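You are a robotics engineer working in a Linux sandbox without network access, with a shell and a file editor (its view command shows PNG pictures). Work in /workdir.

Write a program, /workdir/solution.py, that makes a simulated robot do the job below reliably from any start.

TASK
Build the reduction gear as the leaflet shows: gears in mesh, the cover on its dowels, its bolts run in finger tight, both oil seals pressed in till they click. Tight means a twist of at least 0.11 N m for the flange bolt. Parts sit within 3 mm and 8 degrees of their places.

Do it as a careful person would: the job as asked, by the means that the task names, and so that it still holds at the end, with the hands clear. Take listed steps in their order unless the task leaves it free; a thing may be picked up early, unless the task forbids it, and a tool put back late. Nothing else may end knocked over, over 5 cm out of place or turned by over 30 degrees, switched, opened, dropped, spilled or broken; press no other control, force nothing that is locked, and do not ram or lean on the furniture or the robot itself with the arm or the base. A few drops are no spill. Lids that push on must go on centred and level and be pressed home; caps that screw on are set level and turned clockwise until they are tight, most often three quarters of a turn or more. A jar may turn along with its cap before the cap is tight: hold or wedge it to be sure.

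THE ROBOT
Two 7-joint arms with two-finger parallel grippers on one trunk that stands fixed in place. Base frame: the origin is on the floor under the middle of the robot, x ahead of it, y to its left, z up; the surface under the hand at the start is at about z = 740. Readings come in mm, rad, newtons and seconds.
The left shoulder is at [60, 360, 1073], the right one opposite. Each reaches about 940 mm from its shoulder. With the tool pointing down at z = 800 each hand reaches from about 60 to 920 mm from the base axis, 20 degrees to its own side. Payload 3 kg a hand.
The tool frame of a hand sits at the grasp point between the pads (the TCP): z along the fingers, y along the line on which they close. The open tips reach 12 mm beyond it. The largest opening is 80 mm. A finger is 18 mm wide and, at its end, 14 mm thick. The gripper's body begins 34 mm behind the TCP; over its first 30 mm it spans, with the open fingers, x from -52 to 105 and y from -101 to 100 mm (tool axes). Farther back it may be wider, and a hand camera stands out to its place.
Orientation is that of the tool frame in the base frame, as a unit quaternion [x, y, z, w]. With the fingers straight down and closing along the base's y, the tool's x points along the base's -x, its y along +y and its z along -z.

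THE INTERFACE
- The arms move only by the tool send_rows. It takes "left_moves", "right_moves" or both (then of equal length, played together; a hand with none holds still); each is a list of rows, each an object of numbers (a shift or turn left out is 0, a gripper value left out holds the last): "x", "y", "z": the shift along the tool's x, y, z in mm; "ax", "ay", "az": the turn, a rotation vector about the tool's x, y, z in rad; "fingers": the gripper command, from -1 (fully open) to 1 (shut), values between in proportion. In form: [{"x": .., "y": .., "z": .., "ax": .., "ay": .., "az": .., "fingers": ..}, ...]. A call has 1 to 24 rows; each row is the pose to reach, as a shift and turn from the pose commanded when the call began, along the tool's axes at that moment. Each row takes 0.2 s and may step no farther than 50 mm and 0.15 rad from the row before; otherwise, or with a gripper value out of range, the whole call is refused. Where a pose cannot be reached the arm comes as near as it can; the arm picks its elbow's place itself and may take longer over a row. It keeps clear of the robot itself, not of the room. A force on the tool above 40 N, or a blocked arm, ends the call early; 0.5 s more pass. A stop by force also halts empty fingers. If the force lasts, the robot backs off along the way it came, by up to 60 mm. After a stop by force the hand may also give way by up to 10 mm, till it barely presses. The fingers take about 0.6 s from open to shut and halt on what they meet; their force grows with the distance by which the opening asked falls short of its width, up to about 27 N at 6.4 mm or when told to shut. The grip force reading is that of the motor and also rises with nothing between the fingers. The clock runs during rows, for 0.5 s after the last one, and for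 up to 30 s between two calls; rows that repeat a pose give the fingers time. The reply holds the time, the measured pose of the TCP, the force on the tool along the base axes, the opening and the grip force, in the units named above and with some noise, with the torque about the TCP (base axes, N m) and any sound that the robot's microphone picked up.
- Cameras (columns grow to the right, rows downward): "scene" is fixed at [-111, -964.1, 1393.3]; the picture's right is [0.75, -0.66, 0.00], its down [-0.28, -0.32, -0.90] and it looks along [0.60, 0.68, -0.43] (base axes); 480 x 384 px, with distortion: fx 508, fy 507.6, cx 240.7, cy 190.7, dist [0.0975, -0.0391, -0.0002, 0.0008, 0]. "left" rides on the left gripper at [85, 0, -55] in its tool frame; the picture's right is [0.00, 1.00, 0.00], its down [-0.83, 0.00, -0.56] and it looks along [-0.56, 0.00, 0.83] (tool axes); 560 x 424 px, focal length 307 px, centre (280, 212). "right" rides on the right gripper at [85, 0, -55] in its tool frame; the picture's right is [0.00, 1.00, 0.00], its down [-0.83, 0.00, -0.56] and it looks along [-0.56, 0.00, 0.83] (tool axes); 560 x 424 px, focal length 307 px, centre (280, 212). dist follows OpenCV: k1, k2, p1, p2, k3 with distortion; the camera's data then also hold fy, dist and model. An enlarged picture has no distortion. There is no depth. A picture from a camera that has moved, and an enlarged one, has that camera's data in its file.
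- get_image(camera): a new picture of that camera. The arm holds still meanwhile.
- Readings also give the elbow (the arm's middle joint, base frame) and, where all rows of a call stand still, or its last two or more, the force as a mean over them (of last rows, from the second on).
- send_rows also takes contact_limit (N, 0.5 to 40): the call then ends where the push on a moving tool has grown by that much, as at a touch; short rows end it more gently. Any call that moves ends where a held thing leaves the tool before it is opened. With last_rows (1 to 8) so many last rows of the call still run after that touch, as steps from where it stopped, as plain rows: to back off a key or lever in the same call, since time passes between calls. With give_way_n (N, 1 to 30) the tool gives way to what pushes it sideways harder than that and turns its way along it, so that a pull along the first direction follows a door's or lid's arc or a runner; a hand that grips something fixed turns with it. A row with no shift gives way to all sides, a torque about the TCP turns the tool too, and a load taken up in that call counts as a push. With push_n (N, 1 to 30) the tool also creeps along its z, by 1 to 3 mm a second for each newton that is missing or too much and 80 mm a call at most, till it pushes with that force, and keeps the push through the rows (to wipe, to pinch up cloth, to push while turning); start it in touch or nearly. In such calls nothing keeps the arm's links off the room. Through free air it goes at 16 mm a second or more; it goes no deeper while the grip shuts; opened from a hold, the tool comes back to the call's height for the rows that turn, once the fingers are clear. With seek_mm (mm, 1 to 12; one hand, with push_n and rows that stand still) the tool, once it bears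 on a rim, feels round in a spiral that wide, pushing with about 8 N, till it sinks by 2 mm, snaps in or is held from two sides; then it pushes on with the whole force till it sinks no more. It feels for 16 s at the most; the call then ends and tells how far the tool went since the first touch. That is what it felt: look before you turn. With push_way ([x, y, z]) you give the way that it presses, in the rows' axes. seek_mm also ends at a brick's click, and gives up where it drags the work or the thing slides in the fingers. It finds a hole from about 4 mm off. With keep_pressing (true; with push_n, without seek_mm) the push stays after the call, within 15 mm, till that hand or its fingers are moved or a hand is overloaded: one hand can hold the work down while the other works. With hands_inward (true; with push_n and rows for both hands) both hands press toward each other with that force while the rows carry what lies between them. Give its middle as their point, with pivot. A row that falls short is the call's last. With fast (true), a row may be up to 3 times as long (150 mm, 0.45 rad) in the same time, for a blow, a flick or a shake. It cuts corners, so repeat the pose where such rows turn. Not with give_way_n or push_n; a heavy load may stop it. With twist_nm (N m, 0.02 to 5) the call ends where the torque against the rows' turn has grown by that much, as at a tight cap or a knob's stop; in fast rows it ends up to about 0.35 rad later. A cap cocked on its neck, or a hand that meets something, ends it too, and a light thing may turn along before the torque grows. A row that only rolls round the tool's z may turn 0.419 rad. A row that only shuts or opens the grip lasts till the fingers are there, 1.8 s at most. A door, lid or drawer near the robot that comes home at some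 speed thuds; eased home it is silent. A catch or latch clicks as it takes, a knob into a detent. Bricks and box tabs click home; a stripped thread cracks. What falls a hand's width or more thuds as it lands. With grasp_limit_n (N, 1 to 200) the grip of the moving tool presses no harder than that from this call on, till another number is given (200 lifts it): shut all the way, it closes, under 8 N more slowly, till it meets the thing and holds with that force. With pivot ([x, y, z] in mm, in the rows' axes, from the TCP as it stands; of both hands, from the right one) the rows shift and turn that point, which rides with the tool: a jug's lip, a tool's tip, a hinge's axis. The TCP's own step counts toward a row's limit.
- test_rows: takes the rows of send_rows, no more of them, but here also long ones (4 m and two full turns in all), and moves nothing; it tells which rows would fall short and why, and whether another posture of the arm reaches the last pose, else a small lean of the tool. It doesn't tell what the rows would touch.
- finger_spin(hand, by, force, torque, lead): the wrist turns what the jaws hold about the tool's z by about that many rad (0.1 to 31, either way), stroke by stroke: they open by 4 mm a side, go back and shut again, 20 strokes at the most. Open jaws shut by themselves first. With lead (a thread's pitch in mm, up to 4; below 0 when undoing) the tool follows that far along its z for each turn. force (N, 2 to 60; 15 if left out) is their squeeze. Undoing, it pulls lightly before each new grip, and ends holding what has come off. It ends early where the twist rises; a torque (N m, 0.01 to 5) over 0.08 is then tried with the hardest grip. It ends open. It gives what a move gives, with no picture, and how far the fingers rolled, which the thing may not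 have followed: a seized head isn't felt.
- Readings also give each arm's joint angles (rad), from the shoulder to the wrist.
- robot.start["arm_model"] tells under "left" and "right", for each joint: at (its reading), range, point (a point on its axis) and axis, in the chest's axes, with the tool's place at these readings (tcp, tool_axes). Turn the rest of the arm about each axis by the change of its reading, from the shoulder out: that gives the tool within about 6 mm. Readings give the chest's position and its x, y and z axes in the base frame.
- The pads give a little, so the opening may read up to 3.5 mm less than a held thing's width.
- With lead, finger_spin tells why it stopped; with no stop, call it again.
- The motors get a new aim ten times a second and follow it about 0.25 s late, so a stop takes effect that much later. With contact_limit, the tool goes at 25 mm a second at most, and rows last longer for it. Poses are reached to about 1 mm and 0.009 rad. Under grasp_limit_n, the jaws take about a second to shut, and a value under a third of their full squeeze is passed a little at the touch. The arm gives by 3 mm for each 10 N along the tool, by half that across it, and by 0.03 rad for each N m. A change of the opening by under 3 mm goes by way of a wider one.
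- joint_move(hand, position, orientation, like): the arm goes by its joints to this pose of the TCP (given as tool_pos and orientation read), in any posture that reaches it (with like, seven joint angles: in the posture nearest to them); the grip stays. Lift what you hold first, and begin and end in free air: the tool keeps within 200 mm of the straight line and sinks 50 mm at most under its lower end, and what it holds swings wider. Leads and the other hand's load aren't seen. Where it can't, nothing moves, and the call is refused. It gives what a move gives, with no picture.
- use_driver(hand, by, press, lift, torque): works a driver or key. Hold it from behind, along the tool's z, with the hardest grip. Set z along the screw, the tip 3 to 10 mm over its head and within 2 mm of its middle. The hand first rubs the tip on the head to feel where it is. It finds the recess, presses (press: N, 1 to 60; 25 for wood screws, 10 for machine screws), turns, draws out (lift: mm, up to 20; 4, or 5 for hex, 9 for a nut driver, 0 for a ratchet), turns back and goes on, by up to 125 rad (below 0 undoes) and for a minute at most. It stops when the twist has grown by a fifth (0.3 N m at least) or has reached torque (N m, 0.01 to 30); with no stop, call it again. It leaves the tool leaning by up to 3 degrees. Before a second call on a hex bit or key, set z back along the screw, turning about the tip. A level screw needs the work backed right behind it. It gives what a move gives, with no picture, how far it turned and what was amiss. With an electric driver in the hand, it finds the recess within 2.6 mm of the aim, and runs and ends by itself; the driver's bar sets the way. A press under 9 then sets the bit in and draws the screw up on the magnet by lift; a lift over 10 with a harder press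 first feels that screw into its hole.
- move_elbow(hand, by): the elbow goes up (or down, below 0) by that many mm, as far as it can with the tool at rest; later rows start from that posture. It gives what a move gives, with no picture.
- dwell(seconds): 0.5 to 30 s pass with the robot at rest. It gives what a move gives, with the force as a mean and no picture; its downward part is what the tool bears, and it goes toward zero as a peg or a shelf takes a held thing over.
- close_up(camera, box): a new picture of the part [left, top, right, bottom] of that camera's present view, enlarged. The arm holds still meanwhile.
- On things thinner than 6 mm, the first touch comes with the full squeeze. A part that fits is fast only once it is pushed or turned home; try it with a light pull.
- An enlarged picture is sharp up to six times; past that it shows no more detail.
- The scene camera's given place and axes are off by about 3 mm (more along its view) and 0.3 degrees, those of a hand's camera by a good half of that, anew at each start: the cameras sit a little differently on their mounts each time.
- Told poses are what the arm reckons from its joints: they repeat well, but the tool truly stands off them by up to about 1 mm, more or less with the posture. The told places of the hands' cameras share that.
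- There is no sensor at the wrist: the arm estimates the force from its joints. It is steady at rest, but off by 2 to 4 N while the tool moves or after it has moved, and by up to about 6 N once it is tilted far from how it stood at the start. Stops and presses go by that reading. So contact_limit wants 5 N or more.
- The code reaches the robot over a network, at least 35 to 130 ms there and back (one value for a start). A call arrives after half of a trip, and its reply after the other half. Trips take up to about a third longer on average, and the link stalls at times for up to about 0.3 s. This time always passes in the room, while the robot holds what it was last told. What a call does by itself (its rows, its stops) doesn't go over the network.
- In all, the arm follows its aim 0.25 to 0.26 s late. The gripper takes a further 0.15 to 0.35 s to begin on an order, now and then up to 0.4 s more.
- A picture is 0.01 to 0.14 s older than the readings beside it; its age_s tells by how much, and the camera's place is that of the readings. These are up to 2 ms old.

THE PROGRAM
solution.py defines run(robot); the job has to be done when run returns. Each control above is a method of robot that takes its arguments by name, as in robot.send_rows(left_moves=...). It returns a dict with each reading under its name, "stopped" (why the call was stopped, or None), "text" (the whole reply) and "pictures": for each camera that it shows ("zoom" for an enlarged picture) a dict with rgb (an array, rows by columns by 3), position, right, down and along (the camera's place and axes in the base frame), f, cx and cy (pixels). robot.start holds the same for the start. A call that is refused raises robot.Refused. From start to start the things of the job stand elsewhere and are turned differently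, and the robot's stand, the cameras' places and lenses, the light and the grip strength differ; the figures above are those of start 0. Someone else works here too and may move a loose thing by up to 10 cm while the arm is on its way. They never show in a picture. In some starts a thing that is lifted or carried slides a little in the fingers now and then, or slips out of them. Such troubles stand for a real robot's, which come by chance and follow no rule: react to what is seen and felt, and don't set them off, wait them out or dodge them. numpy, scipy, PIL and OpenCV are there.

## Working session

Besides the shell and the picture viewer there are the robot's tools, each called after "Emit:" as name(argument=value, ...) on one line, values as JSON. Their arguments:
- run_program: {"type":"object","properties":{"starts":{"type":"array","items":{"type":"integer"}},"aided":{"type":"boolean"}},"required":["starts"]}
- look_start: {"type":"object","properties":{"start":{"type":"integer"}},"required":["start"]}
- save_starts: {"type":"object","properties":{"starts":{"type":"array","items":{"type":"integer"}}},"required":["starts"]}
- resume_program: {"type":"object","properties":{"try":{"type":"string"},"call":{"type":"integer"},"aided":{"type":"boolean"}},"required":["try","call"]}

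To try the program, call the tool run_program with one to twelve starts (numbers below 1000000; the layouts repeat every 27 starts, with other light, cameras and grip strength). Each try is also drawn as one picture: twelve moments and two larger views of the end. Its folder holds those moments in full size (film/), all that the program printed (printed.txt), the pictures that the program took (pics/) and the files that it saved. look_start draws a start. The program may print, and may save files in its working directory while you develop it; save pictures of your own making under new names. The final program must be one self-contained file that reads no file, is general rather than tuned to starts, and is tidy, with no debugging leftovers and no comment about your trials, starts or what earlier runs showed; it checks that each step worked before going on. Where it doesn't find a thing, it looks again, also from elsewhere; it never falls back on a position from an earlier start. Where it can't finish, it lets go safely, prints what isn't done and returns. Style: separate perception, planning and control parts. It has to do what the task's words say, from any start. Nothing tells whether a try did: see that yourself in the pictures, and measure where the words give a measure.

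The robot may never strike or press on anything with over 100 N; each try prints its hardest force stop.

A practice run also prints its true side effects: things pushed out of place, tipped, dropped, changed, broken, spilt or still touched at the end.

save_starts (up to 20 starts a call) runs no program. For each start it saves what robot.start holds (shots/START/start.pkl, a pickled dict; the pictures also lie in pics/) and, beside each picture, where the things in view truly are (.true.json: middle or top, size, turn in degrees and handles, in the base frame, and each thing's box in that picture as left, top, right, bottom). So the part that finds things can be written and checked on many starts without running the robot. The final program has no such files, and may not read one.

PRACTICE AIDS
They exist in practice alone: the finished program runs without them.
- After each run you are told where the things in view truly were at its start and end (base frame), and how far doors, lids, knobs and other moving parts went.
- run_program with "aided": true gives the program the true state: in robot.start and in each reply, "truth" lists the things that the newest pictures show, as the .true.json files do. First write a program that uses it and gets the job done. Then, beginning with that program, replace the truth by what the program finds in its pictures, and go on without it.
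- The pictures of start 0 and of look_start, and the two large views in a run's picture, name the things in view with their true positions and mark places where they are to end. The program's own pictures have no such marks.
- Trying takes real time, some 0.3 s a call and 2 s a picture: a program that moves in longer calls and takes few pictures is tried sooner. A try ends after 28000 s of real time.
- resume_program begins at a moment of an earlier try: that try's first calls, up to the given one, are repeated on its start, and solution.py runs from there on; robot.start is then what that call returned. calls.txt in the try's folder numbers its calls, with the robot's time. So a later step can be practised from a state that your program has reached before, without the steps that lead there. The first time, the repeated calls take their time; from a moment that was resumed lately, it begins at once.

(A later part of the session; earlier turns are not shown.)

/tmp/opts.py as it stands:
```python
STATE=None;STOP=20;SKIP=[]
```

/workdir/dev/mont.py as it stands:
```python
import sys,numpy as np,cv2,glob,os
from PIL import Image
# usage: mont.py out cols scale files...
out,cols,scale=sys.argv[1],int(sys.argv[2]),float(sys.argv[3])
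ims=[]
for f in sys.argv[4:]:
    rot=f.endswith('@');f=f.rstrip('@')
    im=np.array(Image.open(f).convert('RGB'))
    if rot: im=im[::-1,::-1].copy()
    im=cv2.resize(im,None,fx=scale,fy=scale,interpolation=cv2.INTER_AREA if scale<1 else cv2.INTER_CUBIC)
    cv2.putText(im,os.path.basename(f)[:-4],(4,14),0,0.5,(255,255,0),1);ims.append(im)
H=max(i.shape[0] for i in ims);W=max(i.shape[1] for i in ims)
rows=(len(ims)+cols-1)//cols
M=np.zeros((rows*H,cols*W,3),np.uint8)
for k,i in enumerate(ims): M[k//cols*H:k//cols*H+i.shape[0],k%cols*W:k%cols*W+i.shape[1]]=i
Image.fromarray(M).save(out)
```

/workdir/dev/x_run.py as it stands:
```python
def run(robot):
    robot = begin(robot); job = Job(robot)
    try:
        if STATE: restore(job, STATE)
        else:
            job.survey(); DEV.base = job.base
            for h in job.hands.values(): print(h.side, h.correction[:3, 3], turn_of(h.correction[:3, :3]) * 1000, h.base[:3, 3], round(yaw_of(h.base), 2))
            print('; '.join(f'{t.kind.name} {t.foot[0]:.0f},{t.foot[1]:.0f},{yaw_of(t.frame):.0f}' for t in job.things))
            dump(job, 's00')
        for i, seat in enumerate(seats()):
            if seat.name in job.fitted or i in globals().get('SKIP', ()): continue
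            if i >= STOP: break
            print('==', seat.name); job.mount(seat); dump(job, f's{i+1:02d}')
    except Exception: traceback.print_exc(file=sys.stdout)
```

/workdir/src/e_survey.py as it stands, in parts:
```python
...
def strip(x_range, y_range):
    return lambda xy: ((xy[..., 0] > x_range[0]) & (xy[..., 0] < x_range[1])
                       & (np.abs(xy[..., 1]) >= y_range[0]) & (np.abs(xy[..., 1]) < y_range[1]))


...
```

```bash
cd /workdir; echo 34; sed -n '/== output seal/,$p' runs/027_start34/log.txt | cut -c1-200; echo 33; sed -n '/== right bolt/,/== output seal/p' runs/027_start33/log.txt | cut -c1-170 | grep -v "^    [0-9]* False 1[12]"
```

```text
34
== output seal
  v0624_86 standing seal 0.75 [-122.67 -411.99  -23.69] yaw 0.0 tilt [ 0.02 -0.06]
  plan right strain 23.2 lean 15 pick -18 place 52
  627 lower err [ 0.26 -0.11 -0.05] F [-0.9 -0.1  1.7]
  628 gap 0 -> 25.2 gf 6.6 F [-1.   0.8  1.2]
  v0631_87 held seal 0.70 moved [ 0.07 -0.06 -0.15] turned [ 0.08 -0.07  0.  ] gap 25.2
  v0632_88 refine output shaft 0.80 [  0.64 -38.06  -4.73] yaw -16.6 tilt [-0.02 -0.15]
  636 lower err [ 0.25  0.19 -0.23] F [0.4 0.8 1.1]
  637 gap 30.0 -> 30.0 gf 0.2 F [ 0.5  1.1 -0.9]
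  v0639_89 best seal 0.26 [  0.26 -38.27  58.28] yaw 70.0 tilt [ 0.91 -1.  ]
stance Move(strain=np.float64(2.474520276358516), part=None, sign=-1.0, grip=Grip(lean=8, height=np.float64(10.0), ahead=np.float64(-7.242335407153348), width=15, phase=0.0, pitch=6.0), pick=None, pla
    [643 send_rows t=1236.1] heard: snap
  643 lower err [0.24 0.42 0.25] F [-1.1  1.   3.5]
  644 lower err [0.24 0.52 2.15] F [-2.  -0.4  6. ]
  645 lower err [0.24 0.42 2.15] F [-2.3  0.3  8.7]
  646 lower err [0.34 0.42 2.15] F [-2.5 -0.2  9.2]
  647 lower err [0.24 0.32 2.15] F [-0.3  0.2  9.9]
  648 lower err [0.34 0.32 2.15] F [-1.8  0.  12.4]
  649 move right z 102.3 err [-0.87 -1.27 -6.64] F [-0.7 -0.2  0.7] T [0.15, -0.08, -0.06] gap 15.9 {}
  v0650_90 best seal 0.69 [  0.12 -38.15  57.  ] yaw -0.0 tilt [0.09 0.04]
STATE s19 call 651 t 1243.6 wall 2308
== input seal
  652 move right z 27.3 err [ 0.38 -1.85 -3.92] F [-0.3  1.1  0. ] T [-0.01, -0.02, -0.07] gap 79.9 {}
  v0653_91 standing seal 0.32 [-187.96 -185.4   -23.7 ] yaw 0.0 tilt [-0.08 -0.08]
input seal: the seal is not where it was
  654 gap 80.0 -> 79.9 gf 0.1 F [1.2 1.6 0.1]
  v0665_92 standing seal 0.73 [-187.17 -185.24  -23.88] yaw 0.0 tilt [ 0.05 -0.02]
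  plan right strain 23.3 lean 15 pick 0 place 40
  668 lower err [-0.5  -0.02 -0.32] F [-0.8  0.4 -0.6]
  669 gap 0 -> 25.2 gf 5.6 F [0.9 1.2 1.1]
  v0672_93 held seal 0.69 moved [ 0.17 -0.11 -0.06] turned [0.21 0.22 0.  ] gap 25.2
  v0673_94 refine long pinion shaft 0.74 [ 0.21 38.9  -4.54] yaw -25.2 tilt [-0.07 -0.16]
  677 lower err [-0.27  0.23  0.31] F [-1.4  0.3  0.9]
  678 gap 30.0 -> 30.3 gf 0.0 F [1.6 0.6 1.1]
  v0680_95 best seal 0.48 [ 0.07 38.91 59.21] yaw 40.1 tilt [-1.05  0.86]
stance Move(strain=np.float64(2.4180813991501378), part=None, sign=1.0, grip=Grip(lean=8, height=np.float64(10.0), ahead=np.float64(-7.242335407153348), width=15, phase=0.0, pitch=6.0), pick=None, pla
    [685 send_rows t=1295.1] heard: snap | stopped in row 5 (left hand): touch
  685 lower err [0.26 0.07 1.21] F [-0.6  0.8  0.8]
  686 lower err [ 0.26 -0.03  3.21] F [-2.3  1.6  4.9]
  687 lower err [ 0.26 -0.03  3.21] F [-4.1  2.6  8.1]
  688 lower err [ 0.26 -0.03  3.21] F [-1.7  2.3 10.1]
  689 lower err [ 0.26 -0.03  3.21] F [-3.3  2.9 13.4]
  690 lower err [ 0.36 -0.03  3.21] F [-4.4  3.3 16.3]
    [691 send_rows t=1301.4] heard: pop
  691 move left z 99.5 err [ -0.76  -0.11 -10.12] F [-0.3  0.4 -0.5] T [-0.07, -0.01, 0.14] gap 16.3 {}
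  v0692_96 best seal 0.42 [ 0.89 38.45 58.76] yaw 0.1 tilt [-0.55  2.14]
STATE s20 call 693 t 1302.6 wall 2412
33
== right bolt
  v0319_65 standing bolt 0.85 [ -70.86 -409.51  -19.53] yaw 110.5 tilt [ 0.11 -0.09]
  plan right strain 38.0 lean 10 pick -39 place 4
  322 lower err [-0.82 -0.31  0.19] F [ 2.6 -1.1  0.2]
  323 gap 0 -> 12.2 gf 30.4 F [ 2.9 -0.9  0.4]
  v0326_66 held bolt 0.71 moved [-0.06 -0.14  0.13] turned [ 0.18  0.33 -0.48] gap 12.2
  v0327_67 refine cover 0.66 [0.5  0.32 0.54] yaw 0.0 tilt [ 0.02 -0.02]
  331 lower err [ 0.29 -0.23 -0.05] F [ 0.9  0.9 -1.3]
  332 gap 17.0 -> 17.1 gf 0.1 F [ 1.5  1.2 -1.2]
  v0334_68 best bolt 0.77 [  0.38 -82.08  -0.01] yaw 153.7 tilt [ 0.1 -0.2]
stance Move(strain=np.float64(35.482271849498154), part=None, sign=-1.0, grip=Grip(lean=10, height=61.5, ahead=0, width=13, phase=90, pitch=60), pick=None, place=np.int64
  v0336_69 best bolt 0.66 [  0.15 -82.64   0.19] yaw 153.6 tilt [-0.04 -0.1 ]
  339 lower err [-0.26  0.88 -0.39] F [ 2.2  0.2 -0.2]
    [398 send_rows t=673.3] stopped in row 6 (right hand): the torque grew by the amount asked; the commanded pose is now the measured one
  398 move right z 69.3 err [-0.06 -0.52  0.39] F [ 2.4 -0.9 -2.3] T [0.1, 0.26, 0.09] gap 12.2 {'twist_nm': 0.3}
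  v0400_70 best bolt 0.68 [  0.13 -82.6   -5.93] yaw 149.8 tilt [ 0.01 -0.13]
  403 lower err [ 0.25  0.16 -0.47] F [-0.1  2.  -1.6]
    [404 send_rows t=680.3] stopped in row 4 (right hand): the torque grew by the amount asked; the commanded pose is now the measured one
  404 move right z 68.4 err [-0.05 -0.14 -0.51] F [ 0.1  0.6 -3.6] T [-0.06, -0.12, -0.01] gap 12.2 {'twist_nm': 0.3}
    0 True 12.2 [ 0.1  0.6 -3.6] [-0.06, -0.12, -0.01] [-0.05 -0.14 -0.51]
STATE s16 call 406 t 683.3 wall 1230
== near bolt
  v0408_71 standing bolt 0.87 [ -62.81 -362.12  -19.5 ] yaw 50.5 tilt [ 0.08 -0.08]
  plan right strain 38.4 lean 10 pick -40 place 16
  411 lower err [ 0.19  0.1  -0.13] F [ 0.2 -1.1  0.1]
  412 gap 0 -> 12.2 gf 30.3 F [ 0.2 -0.9  0.2]
  v0415_72 held bolt 0.65 moved [-0.06 -0.13 -0.15] turned [ 0.4   0.29 -0.11] gap 12.2
  v0416_73 refine cover 0.52 [0.12 0.44 0.31] yaw 0.1 tilt [-0.  0.]
  420 lower err [ 0.01 -0.43  0.09] F [ 1.2 -2.2 -1.7]
  421 gap 17.0 -> 17.1 gf 0.1 F [ 1.3 -2.1 -1.4]
  v0423_74 best bolt 0.75 [-37.38  30.3    0.07] yaw 105.8 tilt [ 0.19 -0.27]
stance Move(strain=np.float64(22.221328212403378), part=None, sign=1.0, grip=Grip(lean=28, height=61.5, ahead=0, width=13, phase=90, pitch=60), pick=None, place=np.int64(
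  v0426_75 best bolt 0.68 [-37.97  30.74   1.17] yaw 106.0 tilt [ 0.08 -0.03]
  429 lower err [-0.73 -0.18 -0.19] F [1.2 0.8 0.8]
    29 False 13.6 [-0.8  0.   1.5] [-0.13, 0.09, -0.02] [-0.83  0.02  0.27]
  v0490_76 best bolt 0.70 [-37.91  30.42  -4.75] yaw 103.5 tilt [ 0.12 -0.04]
  493 lower err [-0.41 -0.33 -0.01] F [0.7 0.1 2.4]
    0 True 13.3 [0.1 2.  0.8] [0.06, 0.05, 0.1] [-0.21  0.07 -0.05]
STATE s17 call 496 t 912.6 wall 1659
== far bolt
  v0499_77 standing bolt 0.86 [ -55.08 -314.6   -19.47] yaw 110.2 tilt [ 0.05 -0.12]
  plan right strain 50.7 lean 28 pick -40 place 12
  502 lower err [-0.2   0.16  0.53] F [ 0.4 -1.1 -1.3]
  503 gap 0 -> 12.2 gf 30.3 F [ 0.4 -0.9 -1.2]
  v0506_78 held bolt 0.59 moved [-0.2  -0.16 -0.13] turned [0.44 0.4  0.33] gap 12.2
  v0507_79 refine cover 0.81 [0.65 0.48 0.81] yaw 0.2 tilt [0.02 0.01]
  511 lower err [ 0.38 -0.78 -1.39] F [ 2.4 -0.9 -4.1]
  512 gap 17.0 -> 17.1 gf 0.0 F [ 2.1  0.1 -3.6]
  v0514_80 best bolt 0.33 [38.18 30.43 -1.47] yaw 171.5 tilt [1.18 0.39]
stance Move(strain=np.float64(30.861287946770062), part=None, sign=1.0, grip=Grip(lean=20, height=61.5, ahead=0, width=13, phase=90, pitch=60), pick=None, place=np.int64(
  v0517_81 best bolt 0.59 [37.41 30.35  1.38] yaw 162.6 tilt [ 0.09 -0.05]
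  520 lower err [ 0.12  0.12 -0.19] F [2.  0.7 1.5]
  v0594_82 best bolt 0.62 [37.83 30.84 -4.63] yaw 156.4 tilt [-0.02  0.03]
  597 lower err [-0.19 -0.08 -0.03] F [ 2.3 -0.3  0.6]
  v0671_83 best bolt 0.65 [37.44 30.86 -4.91] yaw 154.2 tilt [ 0.05 -0.04]
  674 lower err [-0.09  0.69 -0.09] F [1.7 0.3 1.1]
  v0748_84 best bolt 0.62 [37.35 30.55 -5.12] yaw 152.4 tilt [ 0.14 -0.02]
  751 lower err [ 0.25  0.38 -0.34] F [ 2.2 -0.1  2. ]
  v0786_85 best bolt 0.69 [36.86 30.45 -4.78] yaw 151.3 tilt [ 0.11 -0.2 ]
  789 lower err [-0.28  0.07 -0.42] F [1.9 1.2 1.7]
    0 True 13.3 [-2.   2.8  1.6] [-0.18, 0.18, 0.05] [-0.68  0.57 -0.16]
STATE s18 call 792 t 1774.0 wall 3496
== output seal
```

```bash
cd /workdir; echo 32; cut -c1-230 runs/027_start32/log.txt | sed -n '1,14p;/== left dowel/,$p'; echo 30; head -3 runs/027_start30/log.txt; echo 31;  sed -n '/== sleeve/,/== long/p;/== cover/,$p' runs/027_start31/log.txt | cut -c1-200; sed -n 3p runs/027_start31/log.txt; echo 27; sed -n '/== sleeve/,/== long/p' runs/027_start27/log.txt | cut -c1-200
```

```text
32
  v0040_0 best cover 0.78 [ 867.75 -242.76  740.88] yaw -7.5 tilt [-0.02 -0.03]
left [-0.32  0.75 -1.92] [-3.14  3.7   1.1 ] [789.54   0.82 763.89] -0.06
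right [ 0.65 -0.02  0.35] [0.44 2.22 0.03] [789.94  -0.83 763.78] 0.12
base and its clamps 790,-0,0; fixture 790,-5,0; leaflet 985,-33,-3; bolt rack 690,-343,15; bolt 678,-297,15; bolt 690,-343,15; bolt 702,-390,15; dowel rack 615,-155,-24; dowel 624,-135,-24; dowel 606,-175,-24; shaft rack 805,258,-
STATE s00 call 41 t 79.4 wall 149
== lower middle bearing
  v0044_1 standing bearing 0.90 [-208.49   95.35  -23.28] yaw -0.1 tilt [ 0.12 -0.05]
  plan left strain 22.2 lean 15 pick -12 place -12
  47 lower err [0.05 0.16 0.09] F [0.6 0.9 1.1]
  48 gap 0 -> 30.4 gf 41.4 F [0.6 1.3 1.2]
    [50 send_rows t=96.6] stopped in row 9 (left hand): the held thing left the tool; the commanded pose is now the measured one
  50 move left z 42.4 err [-70.43  31.13  -0.64] F [ 1.8  1.9 -0.9] T [-0.1, -0.01, -0.04] gap 0.0 {}
FAILED lower middle bearing Trouble('the left hand was stopped on its way')
== lower output bearing
== left dowel
  v0110_12 standing dowel 0.72 [-164.61 -135.8   -19.63] yaw -23.9 tilt [0.03 0.01]
  plan right strain 27.5 lean 30 pick 6 place 36
  113 lower err [-0.26 -0.16  0.32] F [ 1.2 -1.3  0.6]
  114 gap 0 -> 6.8 gf 41.1 F [ 1.5 -0.9  0.2]
    [116 send_rows t=185.8] right hand out of reach, approached as far as the arm can: row 6 (row 6: joint 5, 6 at its end (1 is at the shoulder); short by 12.0 mm and 0.017 rad)
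  116 move right z 54.1 err [ -80.46 -100.52   -0.12] F [ 1.  -4.  -2.8] T [0.25, -0.13, 0.33] gap 6.8 {}
FAILED left dowel Trouble('the right hand was stopped on its way')
    [117 send_rows t=186.6] right hand out of reach, approached as far as the arm can: row 1 (row 1: joint 5, 6 at its end (1 is at the shoulder); short by 5.0 mm and 0.0 rad)
  117 move right z 62.0 err [ -1.2  -0.8 -32.1] F [ 0.  -1.3 -2.9] T [-0.04, -0.13, 0.03] gap 6.8 {}
30
  v0040_0 best cover 0.74 [ 868.48 -264.74  741.02] yaw -2.8 tilt [-0.04  0.  ]
left [ 1.22  0.25 -2.57] [-2.11 -0.15 -0.42] [790.01   0.03 764.29] -0.02
right [ 0.94 -0.81 -2.32] [0.47 2.64 0.15] [790.35  -0.02 763.85] 0.04
31
== sleeve
FAILED sleeve Trouble('no arm can bring the sleeve to its place')
== long pinion shaft
== cover
  v0301_56 standing cover 0.81 [  58.02 -237.74  -23.  ] yaw -13.3 tilt [-0.04 -0.03]
  plan right strain 28.3 lean 26 pick 41 place 54
  304 lower err [ 0.36 -0.07  0.7 ] F [-1.8 -1.4  1. ]
  305 gap 0 -> 27.4 gf 29.1 F [-1.9 -1.7  1.8]
    [307 send_rows t=435.4] stopped in row 8 (right hand): the held thing left the tool; the commanded pose is now the measured one
  307 move right z 180.4 err [  41.92 -170.08    0.14] F [-1.6 -0.4  0.9] T [-0.09, -0.24, -0.04] gap 0.0 {}
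FAILED cover Trouble('the right hand was stopped on its way')
== right bolt
  v0319_57 standing bolt 0.86 [ -97.23 -361.47  -19.5 ] yaw -5.9 tilt [-0.08 -0.14]
  plan right strain 38.0 lean 10 pick -36 place 4
  322 lower err [-0.3   0.2  -0.22] F [-1.7 -0.6  1.4]
  323 gap 0 -> 12.2 gf 29.2 F [-1.5 -0.7  1. ]
  v0326_58 held bolt 0.73 moved [-0.07  0.05 -0.01] turned [ 0.25  0.14 -0.03] gap 12.2
  v0327_59 refine base 0.89 [-0.3   0.32 -0.03] yaw 0.0 tilt [-0.  0.]
  331 lower err [ 0.16 -0.54 -0.23] F [-1.1 -1.4  1. ]
  332 gap 17.0 -> 17.1 gf 0.1 F [-0.9 -1.   0.7]
  v0334_60 best bolt 0.68 [ -0.16 -81.93   0.11] yaw 34.1 tilt [ 0.43 -0.22]
stance Move(strain=np.float64(26.513244904575476), part=None, sign=-1.0, grip=Grip(lean=10, height=61.5, ahead=0, width=13, phase=90, pitch=60), pick=None, place=np.int64(-65), stop=None)
FAILED right bolt KeyError('cover')
right [ 1.67 -0.11  0.95] [-1.04  0.89  2.24] [790.02   0.11 763.97] 0.16
27
== sleeve
  v0212_41 standing sleeve 0.91 [  76.78 -372.78  -23.81] yaw 0.0 tilt [ 0.03 -0.  ]
  plan right strain 40.7 lean 20 pick -30 place 8
  215 lower err [0.57 0.16 4.16] F [-1.6 -2.   6.9]
sleeve: the fingers met something beside the sleeve
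  216 gap 33.1 -> 33.0 gf 0.0 F [-0.9 -1.3 -1.4]
  217 move right z 33.5 err [-0.7  0.5 -5.3] F [-0.3 -1.1 -2.3] T [0.19, -0.12, 0.07] gap 33.0 {}
  v0225_42 best cover 0.76 [ 132.22 -245.46  -23.16] yaw 3.4 tilt [-0.15 -0.08]
  v0227_43 standing sleeve 0.87 [  76.88 -373.09  -23.55] yaw -0.1 tilt [ 0.04 -0.02]
  plan right strain 22.3 lean 20 pick -6 place 8
  230 lower err [-0.35 -0.32 -0.2 ] F [-0.5 -1.  -0.7]
  231 gap 0 -> 16.9 gf 24.7 F [-0.6 -1.1 -0.9]
  v0234_44 held sleeve 0.80 moved [ 0.17 -0.03  0.16] turned [ 0.05  0.25 -0.  ] gap 16.9
  v0235_45 refine output shaft 0.76 [  0.28 -38.36  -4.64] yaw 14.6 tilt [0.02 0.09]
  239 lower err [-0.34 -0.37 -0.49] F [ 0.8 -2.1 -0.5]
  240 gap 21.8 -> 22.0 gf 0.1 F [ 0.3 -2.8 -0.6]
  v0242_46 best sleeve 0.85 [  0.27 -38.59  23.59] yaw 14.2 tilt [-0.07 -0.03]
STATE s10 call 243 t 362.2 wall 628
== long pinion shaft
```

```bash
cd /workdir; python - <<'E'
import pickle,numpy as np
s=pickle.load(open('shots/0/start.pkl','rb'))
print(s.keys())
m=s['arm_model']
for side in ('left','right'):
    print(side, {k:v for k,v in m[side].items() if k!='joints'} if isinstance(m[side],dict) else '')
    for j in m[side]['joints']: print('  ',j)
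E
cat dev/x_post.py; grep -h straighten runs/027_start27/log.txt | head; sed -n 3p runs/027_start30/log.txt; sed -n 4p runs/027_start30/log.txt;  sed -n 4p runs/027_start31/log.txt
```

```text
dict_keys(['stopped', 'text', 'time_s', 'left_tool_pos', 'left_orientation', 'left_ft_force', 'left_torque', 'left_finger_gap', 'left_gripper_force', 'left_joint angles', 'left_elbow', 'right_tool_pos', 'right_orientation', 'right_ft_force', 'right_torque', 'right_finger_gap', 'right_gripper_force', 'right_joint angles', 'right_elbow', 'chest position', 'chest axes', 'pictures', 'arm_model'])
left {'at': [0.24836, -0.05253, 0.09983, 2.32111, 0.00716, 0.87336, 0.34313], 'range': [[-2.86234, 2.86234], [-1.72788, 1.72788], [-2.86234, 2.86234], [0.10472, 3.03687], [-2.86234, 2.86234], [-0.57596, 3.12414], [-3.64774, 2.07694]], 'point': [[60.0, 360.0, 0.0], [60.0, 360.0, 0.0], [43.9, 364.1, 315.6], [121.4, 336.0, 319.9], [448.1, 218.4, 136.3], [448.1, 218.4, 136.3], [530.8, 188.8, 29.2]], 'axis': [[0.0, 0.0, -1.0], [0.2458, 0.9693, 0.0], [0.0509, -0.0129, -0.9986], [0.3411, 0.94, 0.0052], [-0.7213, 0.2581, 0.6427], [0.3368, 0.9416, -0.0002], [0.0007, 0.0, 1.0]], 'slides': [False, False, False, False, False, False, False], 'tcp': [530.8, 188.8, -70.8], 'tool_axes': [[-1.0, 0.0003, 0.0007], [0.0003, 1.0, 0.0], [-0.0007, 0.0, -1.0]]}
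def run(robot):
    robot = begin(robot); job = Job(robot)
    h = job.hands[RIGHT]; l = job.hands[LEFT]
    l.move(pose((540, 330, TABLE + 270), attitude(90, 10)))
    for p, az, lean in (((540, -330, 1010), -130, 0), ((540, -330, 1010), -90, 10), ((700, -330, 900), -45, 10), ((700, -330, 900), 0, 10), ((700, -330, 900), 0, 35), ((760, -30, 900), 45, 30), ((760, -30, 900), 45, 30)):
        h.move(pose(p, attitude(az, lean))); T = h.tool
        r = robot.get_image(camera='right'); v = View(r['pictures']['right'])
        d = inverse(T) @ v.tool
        print(az, lean, 'tool', d[:3, 3], 'base', v.tool[:3, 3] - T[:3, 3], np.degrees(turn_of(d[:3, :3])), r.get('right_tool_pos'), T[:3, 3])
    print(r['text'][:600]); r = robot.close_up(camera='right', box=[100, 100, 300, 250]); print(r['text'][:600], list(r))
right [ 0.94 -0.81 -2.32] [0.47 2.64 0.15] [790.35  -0.02 763.85] 0.04
base and its clamps 790,0,0; fixture 790,-5,0; leaflet 943,102,-3; shaft rack 810,225,-3; long pinion shaft 813,287,-3; output shaft 810,225,-3; short pinion shaft 807,163,-3; bearing 630,65,0; bearing 672,135,0; bearing 704,326,0; bearing 635,201,0; bearing 658,255,0; bearing 591,277,0; gear 629,427,0; gear 838,421,0; seal 705,-178,0; seal 594,-337,0; sleeve 856,-424,0; cover 868,-265,-3
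base and its clamps 790,-0,0; fixture 790,-5,0; leaflet 958,150,-18; bolt rack 698,-315,-6; bolt 703,-267,-6; bolt 698,-315,-6; bolt 692,-363,-6; dowel rack 585,-150,18; dowel 578,-129,18; dowel 592,-171,18; shaft rack 815,242,18; long pinion shaft 796,301,18; output shaft 815,242,18; short pinion shaft 834,184,18; bearing 614,83,0; bearing 639,213,0; bearing 699,236,0; bearing 631,142,0; bearing 708,176,0; bearing 618,301,0; gear 668,370,0; gear 876,444,0; seal 590,-265,0; seal 580,-384,0; sleeve 873,-370,0; cover 848,-239,-13Traceback (most recent call last):
  File "<stdin>", line 7, in <module>
KeyError: 'joints'
```

```bash
cd /workdir; python - <<'E'
import pickle,numpy as np
s=pickle.load(open('shots/0/start.pkl','rb'))
m=s['arm_model'];print(m.keys());print(m['right'])
E
head -c 1500 runs/027_start32/calls.txt | head -5; ls runs/027_start30/pics | head -30
```

```text
dict_keys(['left', 'right'])
{'at': [0.14713, 0.21293, 0.08325, 1.98444, -0.02042, 0.9451, 0.23946], 'range': [[-2.86234, 2.86234], [-1.72788, 1.72788], [-2.86234, 2.86234], [0.10472, 3.03687], [-2.86234, 2.86234], [-0.57596, 3.12414], [-3.64774, 2.07694]], 'point': [[60.0, -360.0, 0.0], [60.0, -360.0, 0.0], [126.1, -350.2, 308.9], [204.6, -331.6, 291.5], [554.1, -247.5, 133.4], [554.1, -247.5, 133.4], [639.6, -226.4, 26.4]], 'axis': [[0.0, 0.0, 1.0], [-0.1467, 0.9892, 0.0], [0.2091, 0.031, 0.9774], [-0.2265, 0.9739, 0.0176], [0.7871, 0.1936, -0.5857], [-0.2382, 0.9712, 0.001], [-0.0003, 0.001, -1.0]], 'slides': [False, False, False, False, False, False, False], 'tcp': [639.5, -226.3, -73.6], 'tool_axes': [[-1.0, -0.001, 0.0003], [-0.001, 1.0, 0.001], [-0.0003, 0.001, -1.0]]}
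1 3.4 s send_rows
2 6.8 s send_rows
3 10.4 s send_rows
4 14.6 s send_rows
5 14.7 s get_image
000_left.json
000_left.png
000_right.json
000_right.png
000_scene.json
000_scene.png
007_left.json
007_left.png
009_left.json
009_left.png
011_left.json
011_left.png
014_left.json
014_left.png
016_zoom.json
016_zoom.png
019_zoom.json
019_zoom.png
021_zoom.json
021_zoom.png
023_zoom.json
023_zoom.png
026_zoom.json
026_zoom.png
030_right.json
030_right.png
032_right.json
032_right.png
035_right.json
035_right.png
```

```bash
cd /workdir; python - <<'E'
import re,glob,collections
import numpy as np
conf=collections.defaultdict(list);ent=collections.defaultdict(list)
for f in sorted(glob.glob('runs/027_*/log.txt')):
    seat=None
    for l in open(f):
        if l.startswith('=='): seat=l[3:].strip();n=0
        m=re.search(r'held (.*?) ([\d.]+) moved \[(.*?)\] turned \[(.*?)\]',l)
        if m:
            a=np.array(m[3].split(),float);b=np.array(m[4].split(),float)
            if np.abs(a).max()>0.9 or np.abs(b).max()>1.2 or float(m[2])<0.5: print(f[9:16],seat,l.strip()[:130])
        m=re.search(r'best (.*?) ([\d.]+) \[(.*?)\] yaw (\S+) tilt \[(.*?)\]',l)
        if m and seat and m[1] in seat.replace('upper','').replace('lower','') and 'bolt' not in seat: conf[seat].append(f'{m[2]}/{float(m[3].split()[2]):.1f}')
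        m=re.search(r'refine (.*?) ([\d.]+) \[(.*?)\]',l)
        if m and seat: ent[seat].append(m[2])
        m=re.search(r'lower err \[(.*?)\]',l)
        if m and 'seal' not in seat:
            a=np.array(m[1].split(),float)
            if a[2]>1.2: print('   blocked',f[9:16],seat,l.strip())
for k in conf: print(k,' '.join(conf[k]),'| entry',' '.join(ent[k]))
E
cd runs; python ../dev/mont.py /tmp/m.png 3 1.1 027_start34/v0653_91.jpg 027_start34/v0680_95.jpg 027_start34/v0692_96.jpg 027_start34/v0650_90.jpg 027_start30/pics/030_right.png 027_start30/pics/037_right.png; ls 027_start30/pics/*right.png
```

```text
   blocked start27 lower middle bearing 56 lower err [-0.08 -0.07  1.25] F [ 1.1 -1.  -1.1]
start27 output shaft v0164_28 held output shaft 0.70 moved [-0.03 -0.1   0.98] turned [-0.33 -0.11  8.74] gap 11.7
   blocked start27 sleeve 215 lower err [0.57 0.16 4.16] F [-1.6 -2.   6.9]
start27 upper output bearing v0289_56 held bearing 0.80 moved [ 0.02 -0.04  1.3 ] turned [-0.02  0.08  0.  ] gap 30.8
   blocked start27 cover 327 lower err [ 0.1  -0.5   1.63] F [-0.4 -2.6 -1. ]
   blocked start28 lower output bearing 74 lower err [-0.06 -0.15  1.7 ] F [-1.  -0.8  3.2]
   blocked start28 near dowel 142 lower err [ 0.04 -0.03  7.63] F [-0.4  0.7  2.6]
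   blocked start28 near dowel 143 lower err [ 0.24 -0.03  7.63] F [ 1.3 -0.3 -0.8]
start28 output shaft v0182_31 held output shaft 0.49 moved [-0.03 -0.02  0.21] turned [ 0.02  0.08 -0.22] gap 11.4
start28 far bolt v0535_83 held bolt 0.63 moved [-0.47  0.16 -1.09] turned [ 0.15 -0.04  0.08] gap 12.0
   blocked start29 lower middle bearing 56 lower err [-0.13 -0.11  1.59] F [-0.9 -0.8  1.9]
   blocked start29 lower output bearing 75 lower err [-0.12 -0.28  1.28] F [-0.1  0.1 -0.3]
start29 output shaft v0163_28 held output shaft 0.70 moved [-0.04  0.02  1.28] turned [ 0.2  -0.02  7.74] gap 11.5
start29 lower gear v0182_33 held gear 0.81 moved [ 0.07 -0.02 -2.96] turned [-0.15 -0.98 -0.06] gap 54.6
start30 output shaft v0145_20 held output shaft 0.72 moved [-0.19 -0.06  0.68] turned [ -0.27   0.21 -14.37] gap 11.6
   blocked start31 lower input bearing 94 lower err [ 0.32 -0.23  2.31] F [-2.  -0.7 -1.6]
   blocked start31 lower input bearing 95 lower err [ 0.22 -0.03  1.51] F [-3.3 -0.2  2. ]
start31 lower input bearing v0097_9 held bearing 0.81 moved [0.23 0.01 0.13] turned [ 0.01  4.34 -0.  ] gap 30.8
start31 output shaft v0171_27 held output shaft 0.53 moved [ 0.08 -0.21  0.17] turned [ 0.33 -0.16  1.56] gap 11.4
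   blocked start32 lower input bearing 94 lower err [ 0.54 -0.27  2.12] F [1.2 2.  0. ]
   blocked start32 lower input bearing 95 lower err [ 0.54 -0.17  2.02] F [-0.5  2.5  3. ]
   blocked start32 lower input bearing 102 lower err [-0.28  0.17  1.52] F [-0.6  0.8  0.1]
start33 output shaft v0161_28 held output shaft 0.54 moved [0.07 0.12 0.3 ] turned [-0.21 -0.03 -6.18] gap 11.5
start33 long pinion shaft v0235_46 held long pinion shaft 0.58 moved [0.29 0.13 1.03] turned [ 0.23 -0.04  0.15] gap 11.5
   blocked start34 lower middle bearing 56 lower err [ 0.14 -0.19  2.92] F [0.  1.7 0.9]
   blocked start34 lower middle bearing 57 lower err [0.34 0.11 2.72] F [-2.3  3.2  5.1]
   blocked start34 near dowel 139 lower err [-0.05 -0.06  8.33] F [ 0.   0.5 -0.6]
start34 output shaft v0172_30 held output shaft 0.70 moved [0.05 0.   0.22] turned [ 0.32 -0.2   6.52] gap 11.5
   blocked start34 cover 326 lower err [0.52 0.5  5.14] F [-0.5 -0.2 -7. ]
lower middle bearing 0.80/-4.3 0.79/-4.5 0.82/-4.8 0.83/-4.7 0.76/-4.6 0.80/-4.9 | entry 0.96 0.97 0.96 0.96 0.96 0.96 0.97
lower output bearing 0.80/-4.8 0.78/-4.5 0.83/-4.8 0.82/-4.6 0.80/-5.1 0.80/-4.5 0.82/-4.5 0.76/-5.1 | entry 0.94 0.95 0.96 0.96 0.97 0.96 0.95 0.95
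lower input bearing 0.83/-4.5 0.82/-4.7 0.84/-5.0 0.84/-4.5 0.78/-5.0 0.80/-4.5 0.82/-4.5 0.83/-4.5 | entry 0.96 0.95 0.95 0.95 0.96 0.96 0.96 0.96 0.95 0.94
left dowel 0.71/-13.9 0.80/-13.7 0.57/-13.5 0.67/-13.4 0.55/-13.7 0.65/-14.4 | entry 0.92 0.83 0.83 0.95 0.90 0.93
near dowel 0.59/-13.5 0.70/-14.2 0.59/-14.0 0.60/-13.9 0.60/-13.9 0.61/-13.8 | entry 0.75 0.71 0.73 0.71 0.89 0.68 0.72
short pinion shaft 0.62/-3.8 0.59/-3.6 0.61/-4.0 0.63/-4.1 0.57/-5.0 0.58/-4.0 0.58/-3.5 | entry 0.45 0.75 0.78 0.78 0.78 0.75 0.71
output shaft 0.71/-4.6 0.69/-3.7 0.77/-4.8 0.72/-4.8 0.73/-4.2 0.72/-4.5 0.72/-4.3 | entry 0.78 0.75 0.80 0.76 0.75 0.73 0.75
lower gear 0.74/8.8 0.70/9.1 0.76/8.5 0.77/8.3 0.73/8.9 0.74/8.4 0.75/8.7 | entry 0.00 0.00 0.00 0.00 0.00 0.00 0.00
upper gear 0.79/23.6 0.74/23.4 0.79/23.4 0.79/23.3 0.76/23.3 0.78/23.9 0.80/24.0 | entry 0.52 0.00 0.57 0.56 0.51 0.51 0.53
sleeve 0.85/23.6 0.86/23.1 0.77/23.8 0.53/22.6 0.82/23.5 0.80/22.9 | entry 0.76 0.81 0.73 0.75 0.71 0.80
long pinion shaft 0.70/-3.9 0.66/-4.0 0.70/-4.6 0.63/-5.1 0.70/-4.5 0.66/-4.7 0.68/-4.6 | entry 0.81 0.79 0.83 0.81 0.79 0.79 0.80
upper middle bearing 0.81/38.3 0.77/38.6 0.79/38.3 0.80/38.3 0.81/38.2 0.80/38.9 0.77/39.0 | entry 0.78 0.72 0.77 0.79 0.77 0.75 0.71
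upper output bearing 0.81/38.3 0.78/38.8 0.83/38.3 0.24/34.0 0.77/38.8 0.80/38.7 | entry 0.74 0.71 0.78 0.69 0.68 0.74
upper input bearing 0.84/38.5 0.83/38.5 0.85/38.4 0.83/38.2 0.82/38.2 0.81/38.7 0.83/38.6 | entry 0.68 0.64 0.69 0.63 0.67 0.63 0.67
cover 0.77/1.3 0.76/1.1 0.71/1.8 0.74/1.9 0.75/0.9 0.76/1.0 | entry 0.98 0.00 0.95 0.89 0.98 0.00
output seal 0.62/58.5 0.68/57.5 0.65/58.5 0.69/57.4 0.21/58.4 0.63/57.8 0.60/58.0 0.68/57.3 0.26/58.3 0.69/57.0 | entry 0.79 0.85 0.74 0.84 0.80
input seal 0.67/58.4 0.56/57.7 0.52/58.8 0.43/56.5 0.25/58.5 0.25/54.9 0.64/58.3 0.46/57.1 0.48/59.2 0.42/58.8 | entry 0.79 0.78 0.70 0.75 0.74
027_start30/pics/000_right.png
027_start30/pics/030_right.png
027_start30/pics/032_right.png
027_start30/pics/035_right.png
027_start30/pics/037_right.png
027_start30/pics/342_right.png
027_start30/pics/344_right.png
027_start30/pics/346_right.png
027_start30/pics/348_right.png
027_start30/pics/351_right.png
```

View /tmp/m.png

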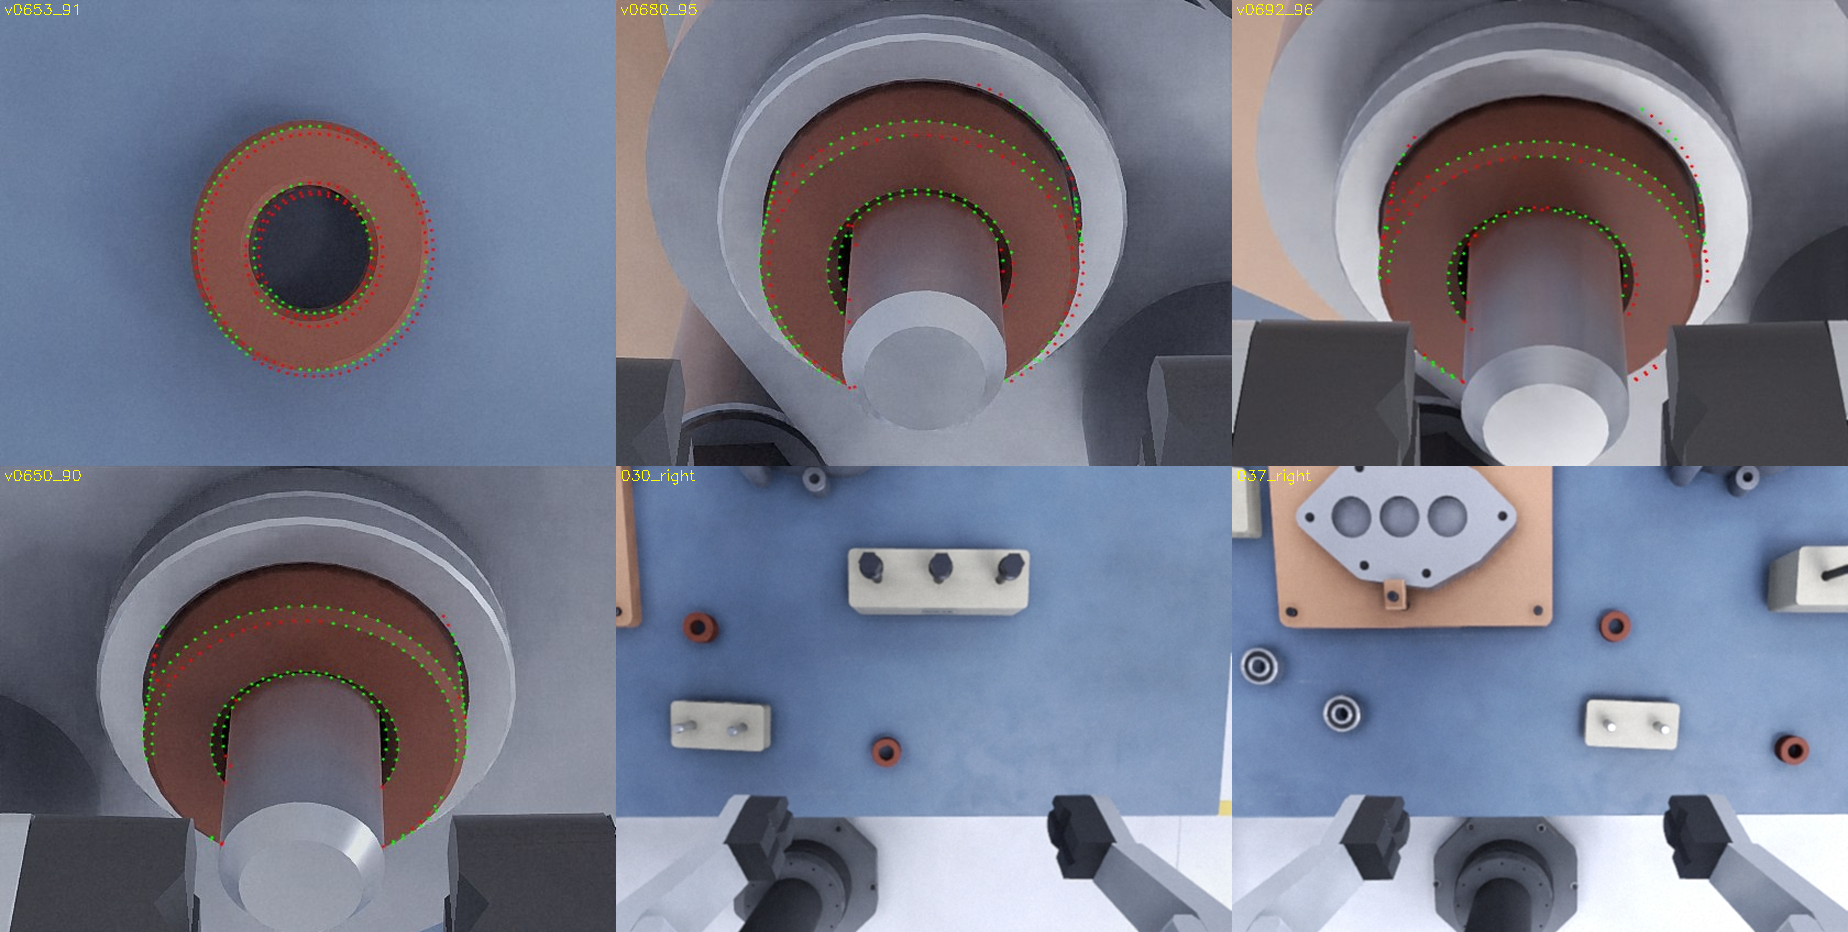

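```bash
cd /workdir && ls && ls src dev runs && wc -l src/* && cat dev/build.sh dev/go.sh dev/last.sh
```

```text
dev
pics
runs
shots
solution.py
src
start0
dev:
a.png
b.png
base.py
base2.py
build.sh
cal.pkl
ed.py
geo.py
go.sh
hook.py
last.sh
lib.py
m0.png
m1.png
m2.png
m_base.py
m_cal.py
m_leaf.py
m_mount.py
m_rack.py
m_side.py
m_side2.py
m_side3.py
m_starts.py
mont.py
montage.py
t_cal.py
t_cover.py
t_dims.py
t_fit.py
t_knob.py
t_plan.py
t_stance.py
t_survey.py
x_lag.py
x_post.py
x_run.py
x_stat.py
x_survey.py

runs:
002_start1
003_start0
004_start0
005_start0
006_start0
007_start0
008_start0
008_start1
008_start2
009_start0
010_start0
010_start3
010_start4
010_start5
010_start6
010_start7
011_start0
012_start0
013_start0
014_start0
015_start0
016_start0
017_start0
018_start0
019_start0
020_start0
021_start6
022_start0
023_start0
024_start0
025_start0
026_start0
027_start27
027_start28
027_start29
027_start30
027_start31
027_start32
027_start33
027_start34

src:
a_head.py
b_shapes.py
c_parts.py
d_vision.py
e_survey.py
f_plan.py
g_control.py
h_job.py
  108 src/a_head.py
  191 src/b_shapes.py
   75 src/c_parts.py
  287 src/d_vision.py
  175 src/e_survey.py
  249 src/f_plan.py
  112 src/g_control.py
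  371 src/h_job.py
 1568 total
#!/bin/bash
# build.sh [experiment.py]
cd /workdir
if [ -z "$1" ]; then cat src/[a-y]_*.py > solution.py; else cat src/[a-y]_*.py dev/hook.py "$@" > solution.py; fi
python -c "import ast;ast.parse(open('solution.py').read())" && wc -l solution.py
#!/bin/bash
# go.sh STATE STOP [experiment]
cd /workdir; if [ "$1" = "-" ]; then S=None; else S="'/workdir/runs/$1.state'"; fi
echo "STATE=$S;STOP=$2;SKIP=[$SKIP]" > /tmp/opts.py; dev/build.sh /tmp/opts.py ${3:-dev/x_run.py}
#!/bin/bash
cd /workdir; d=$(ls -d runs/* | tail -1); [ -n "$2" ] && d=$(ls -d runs/$2* | tail -1); echo $d; cut -c1-${1:-260} $d/log.txt
```

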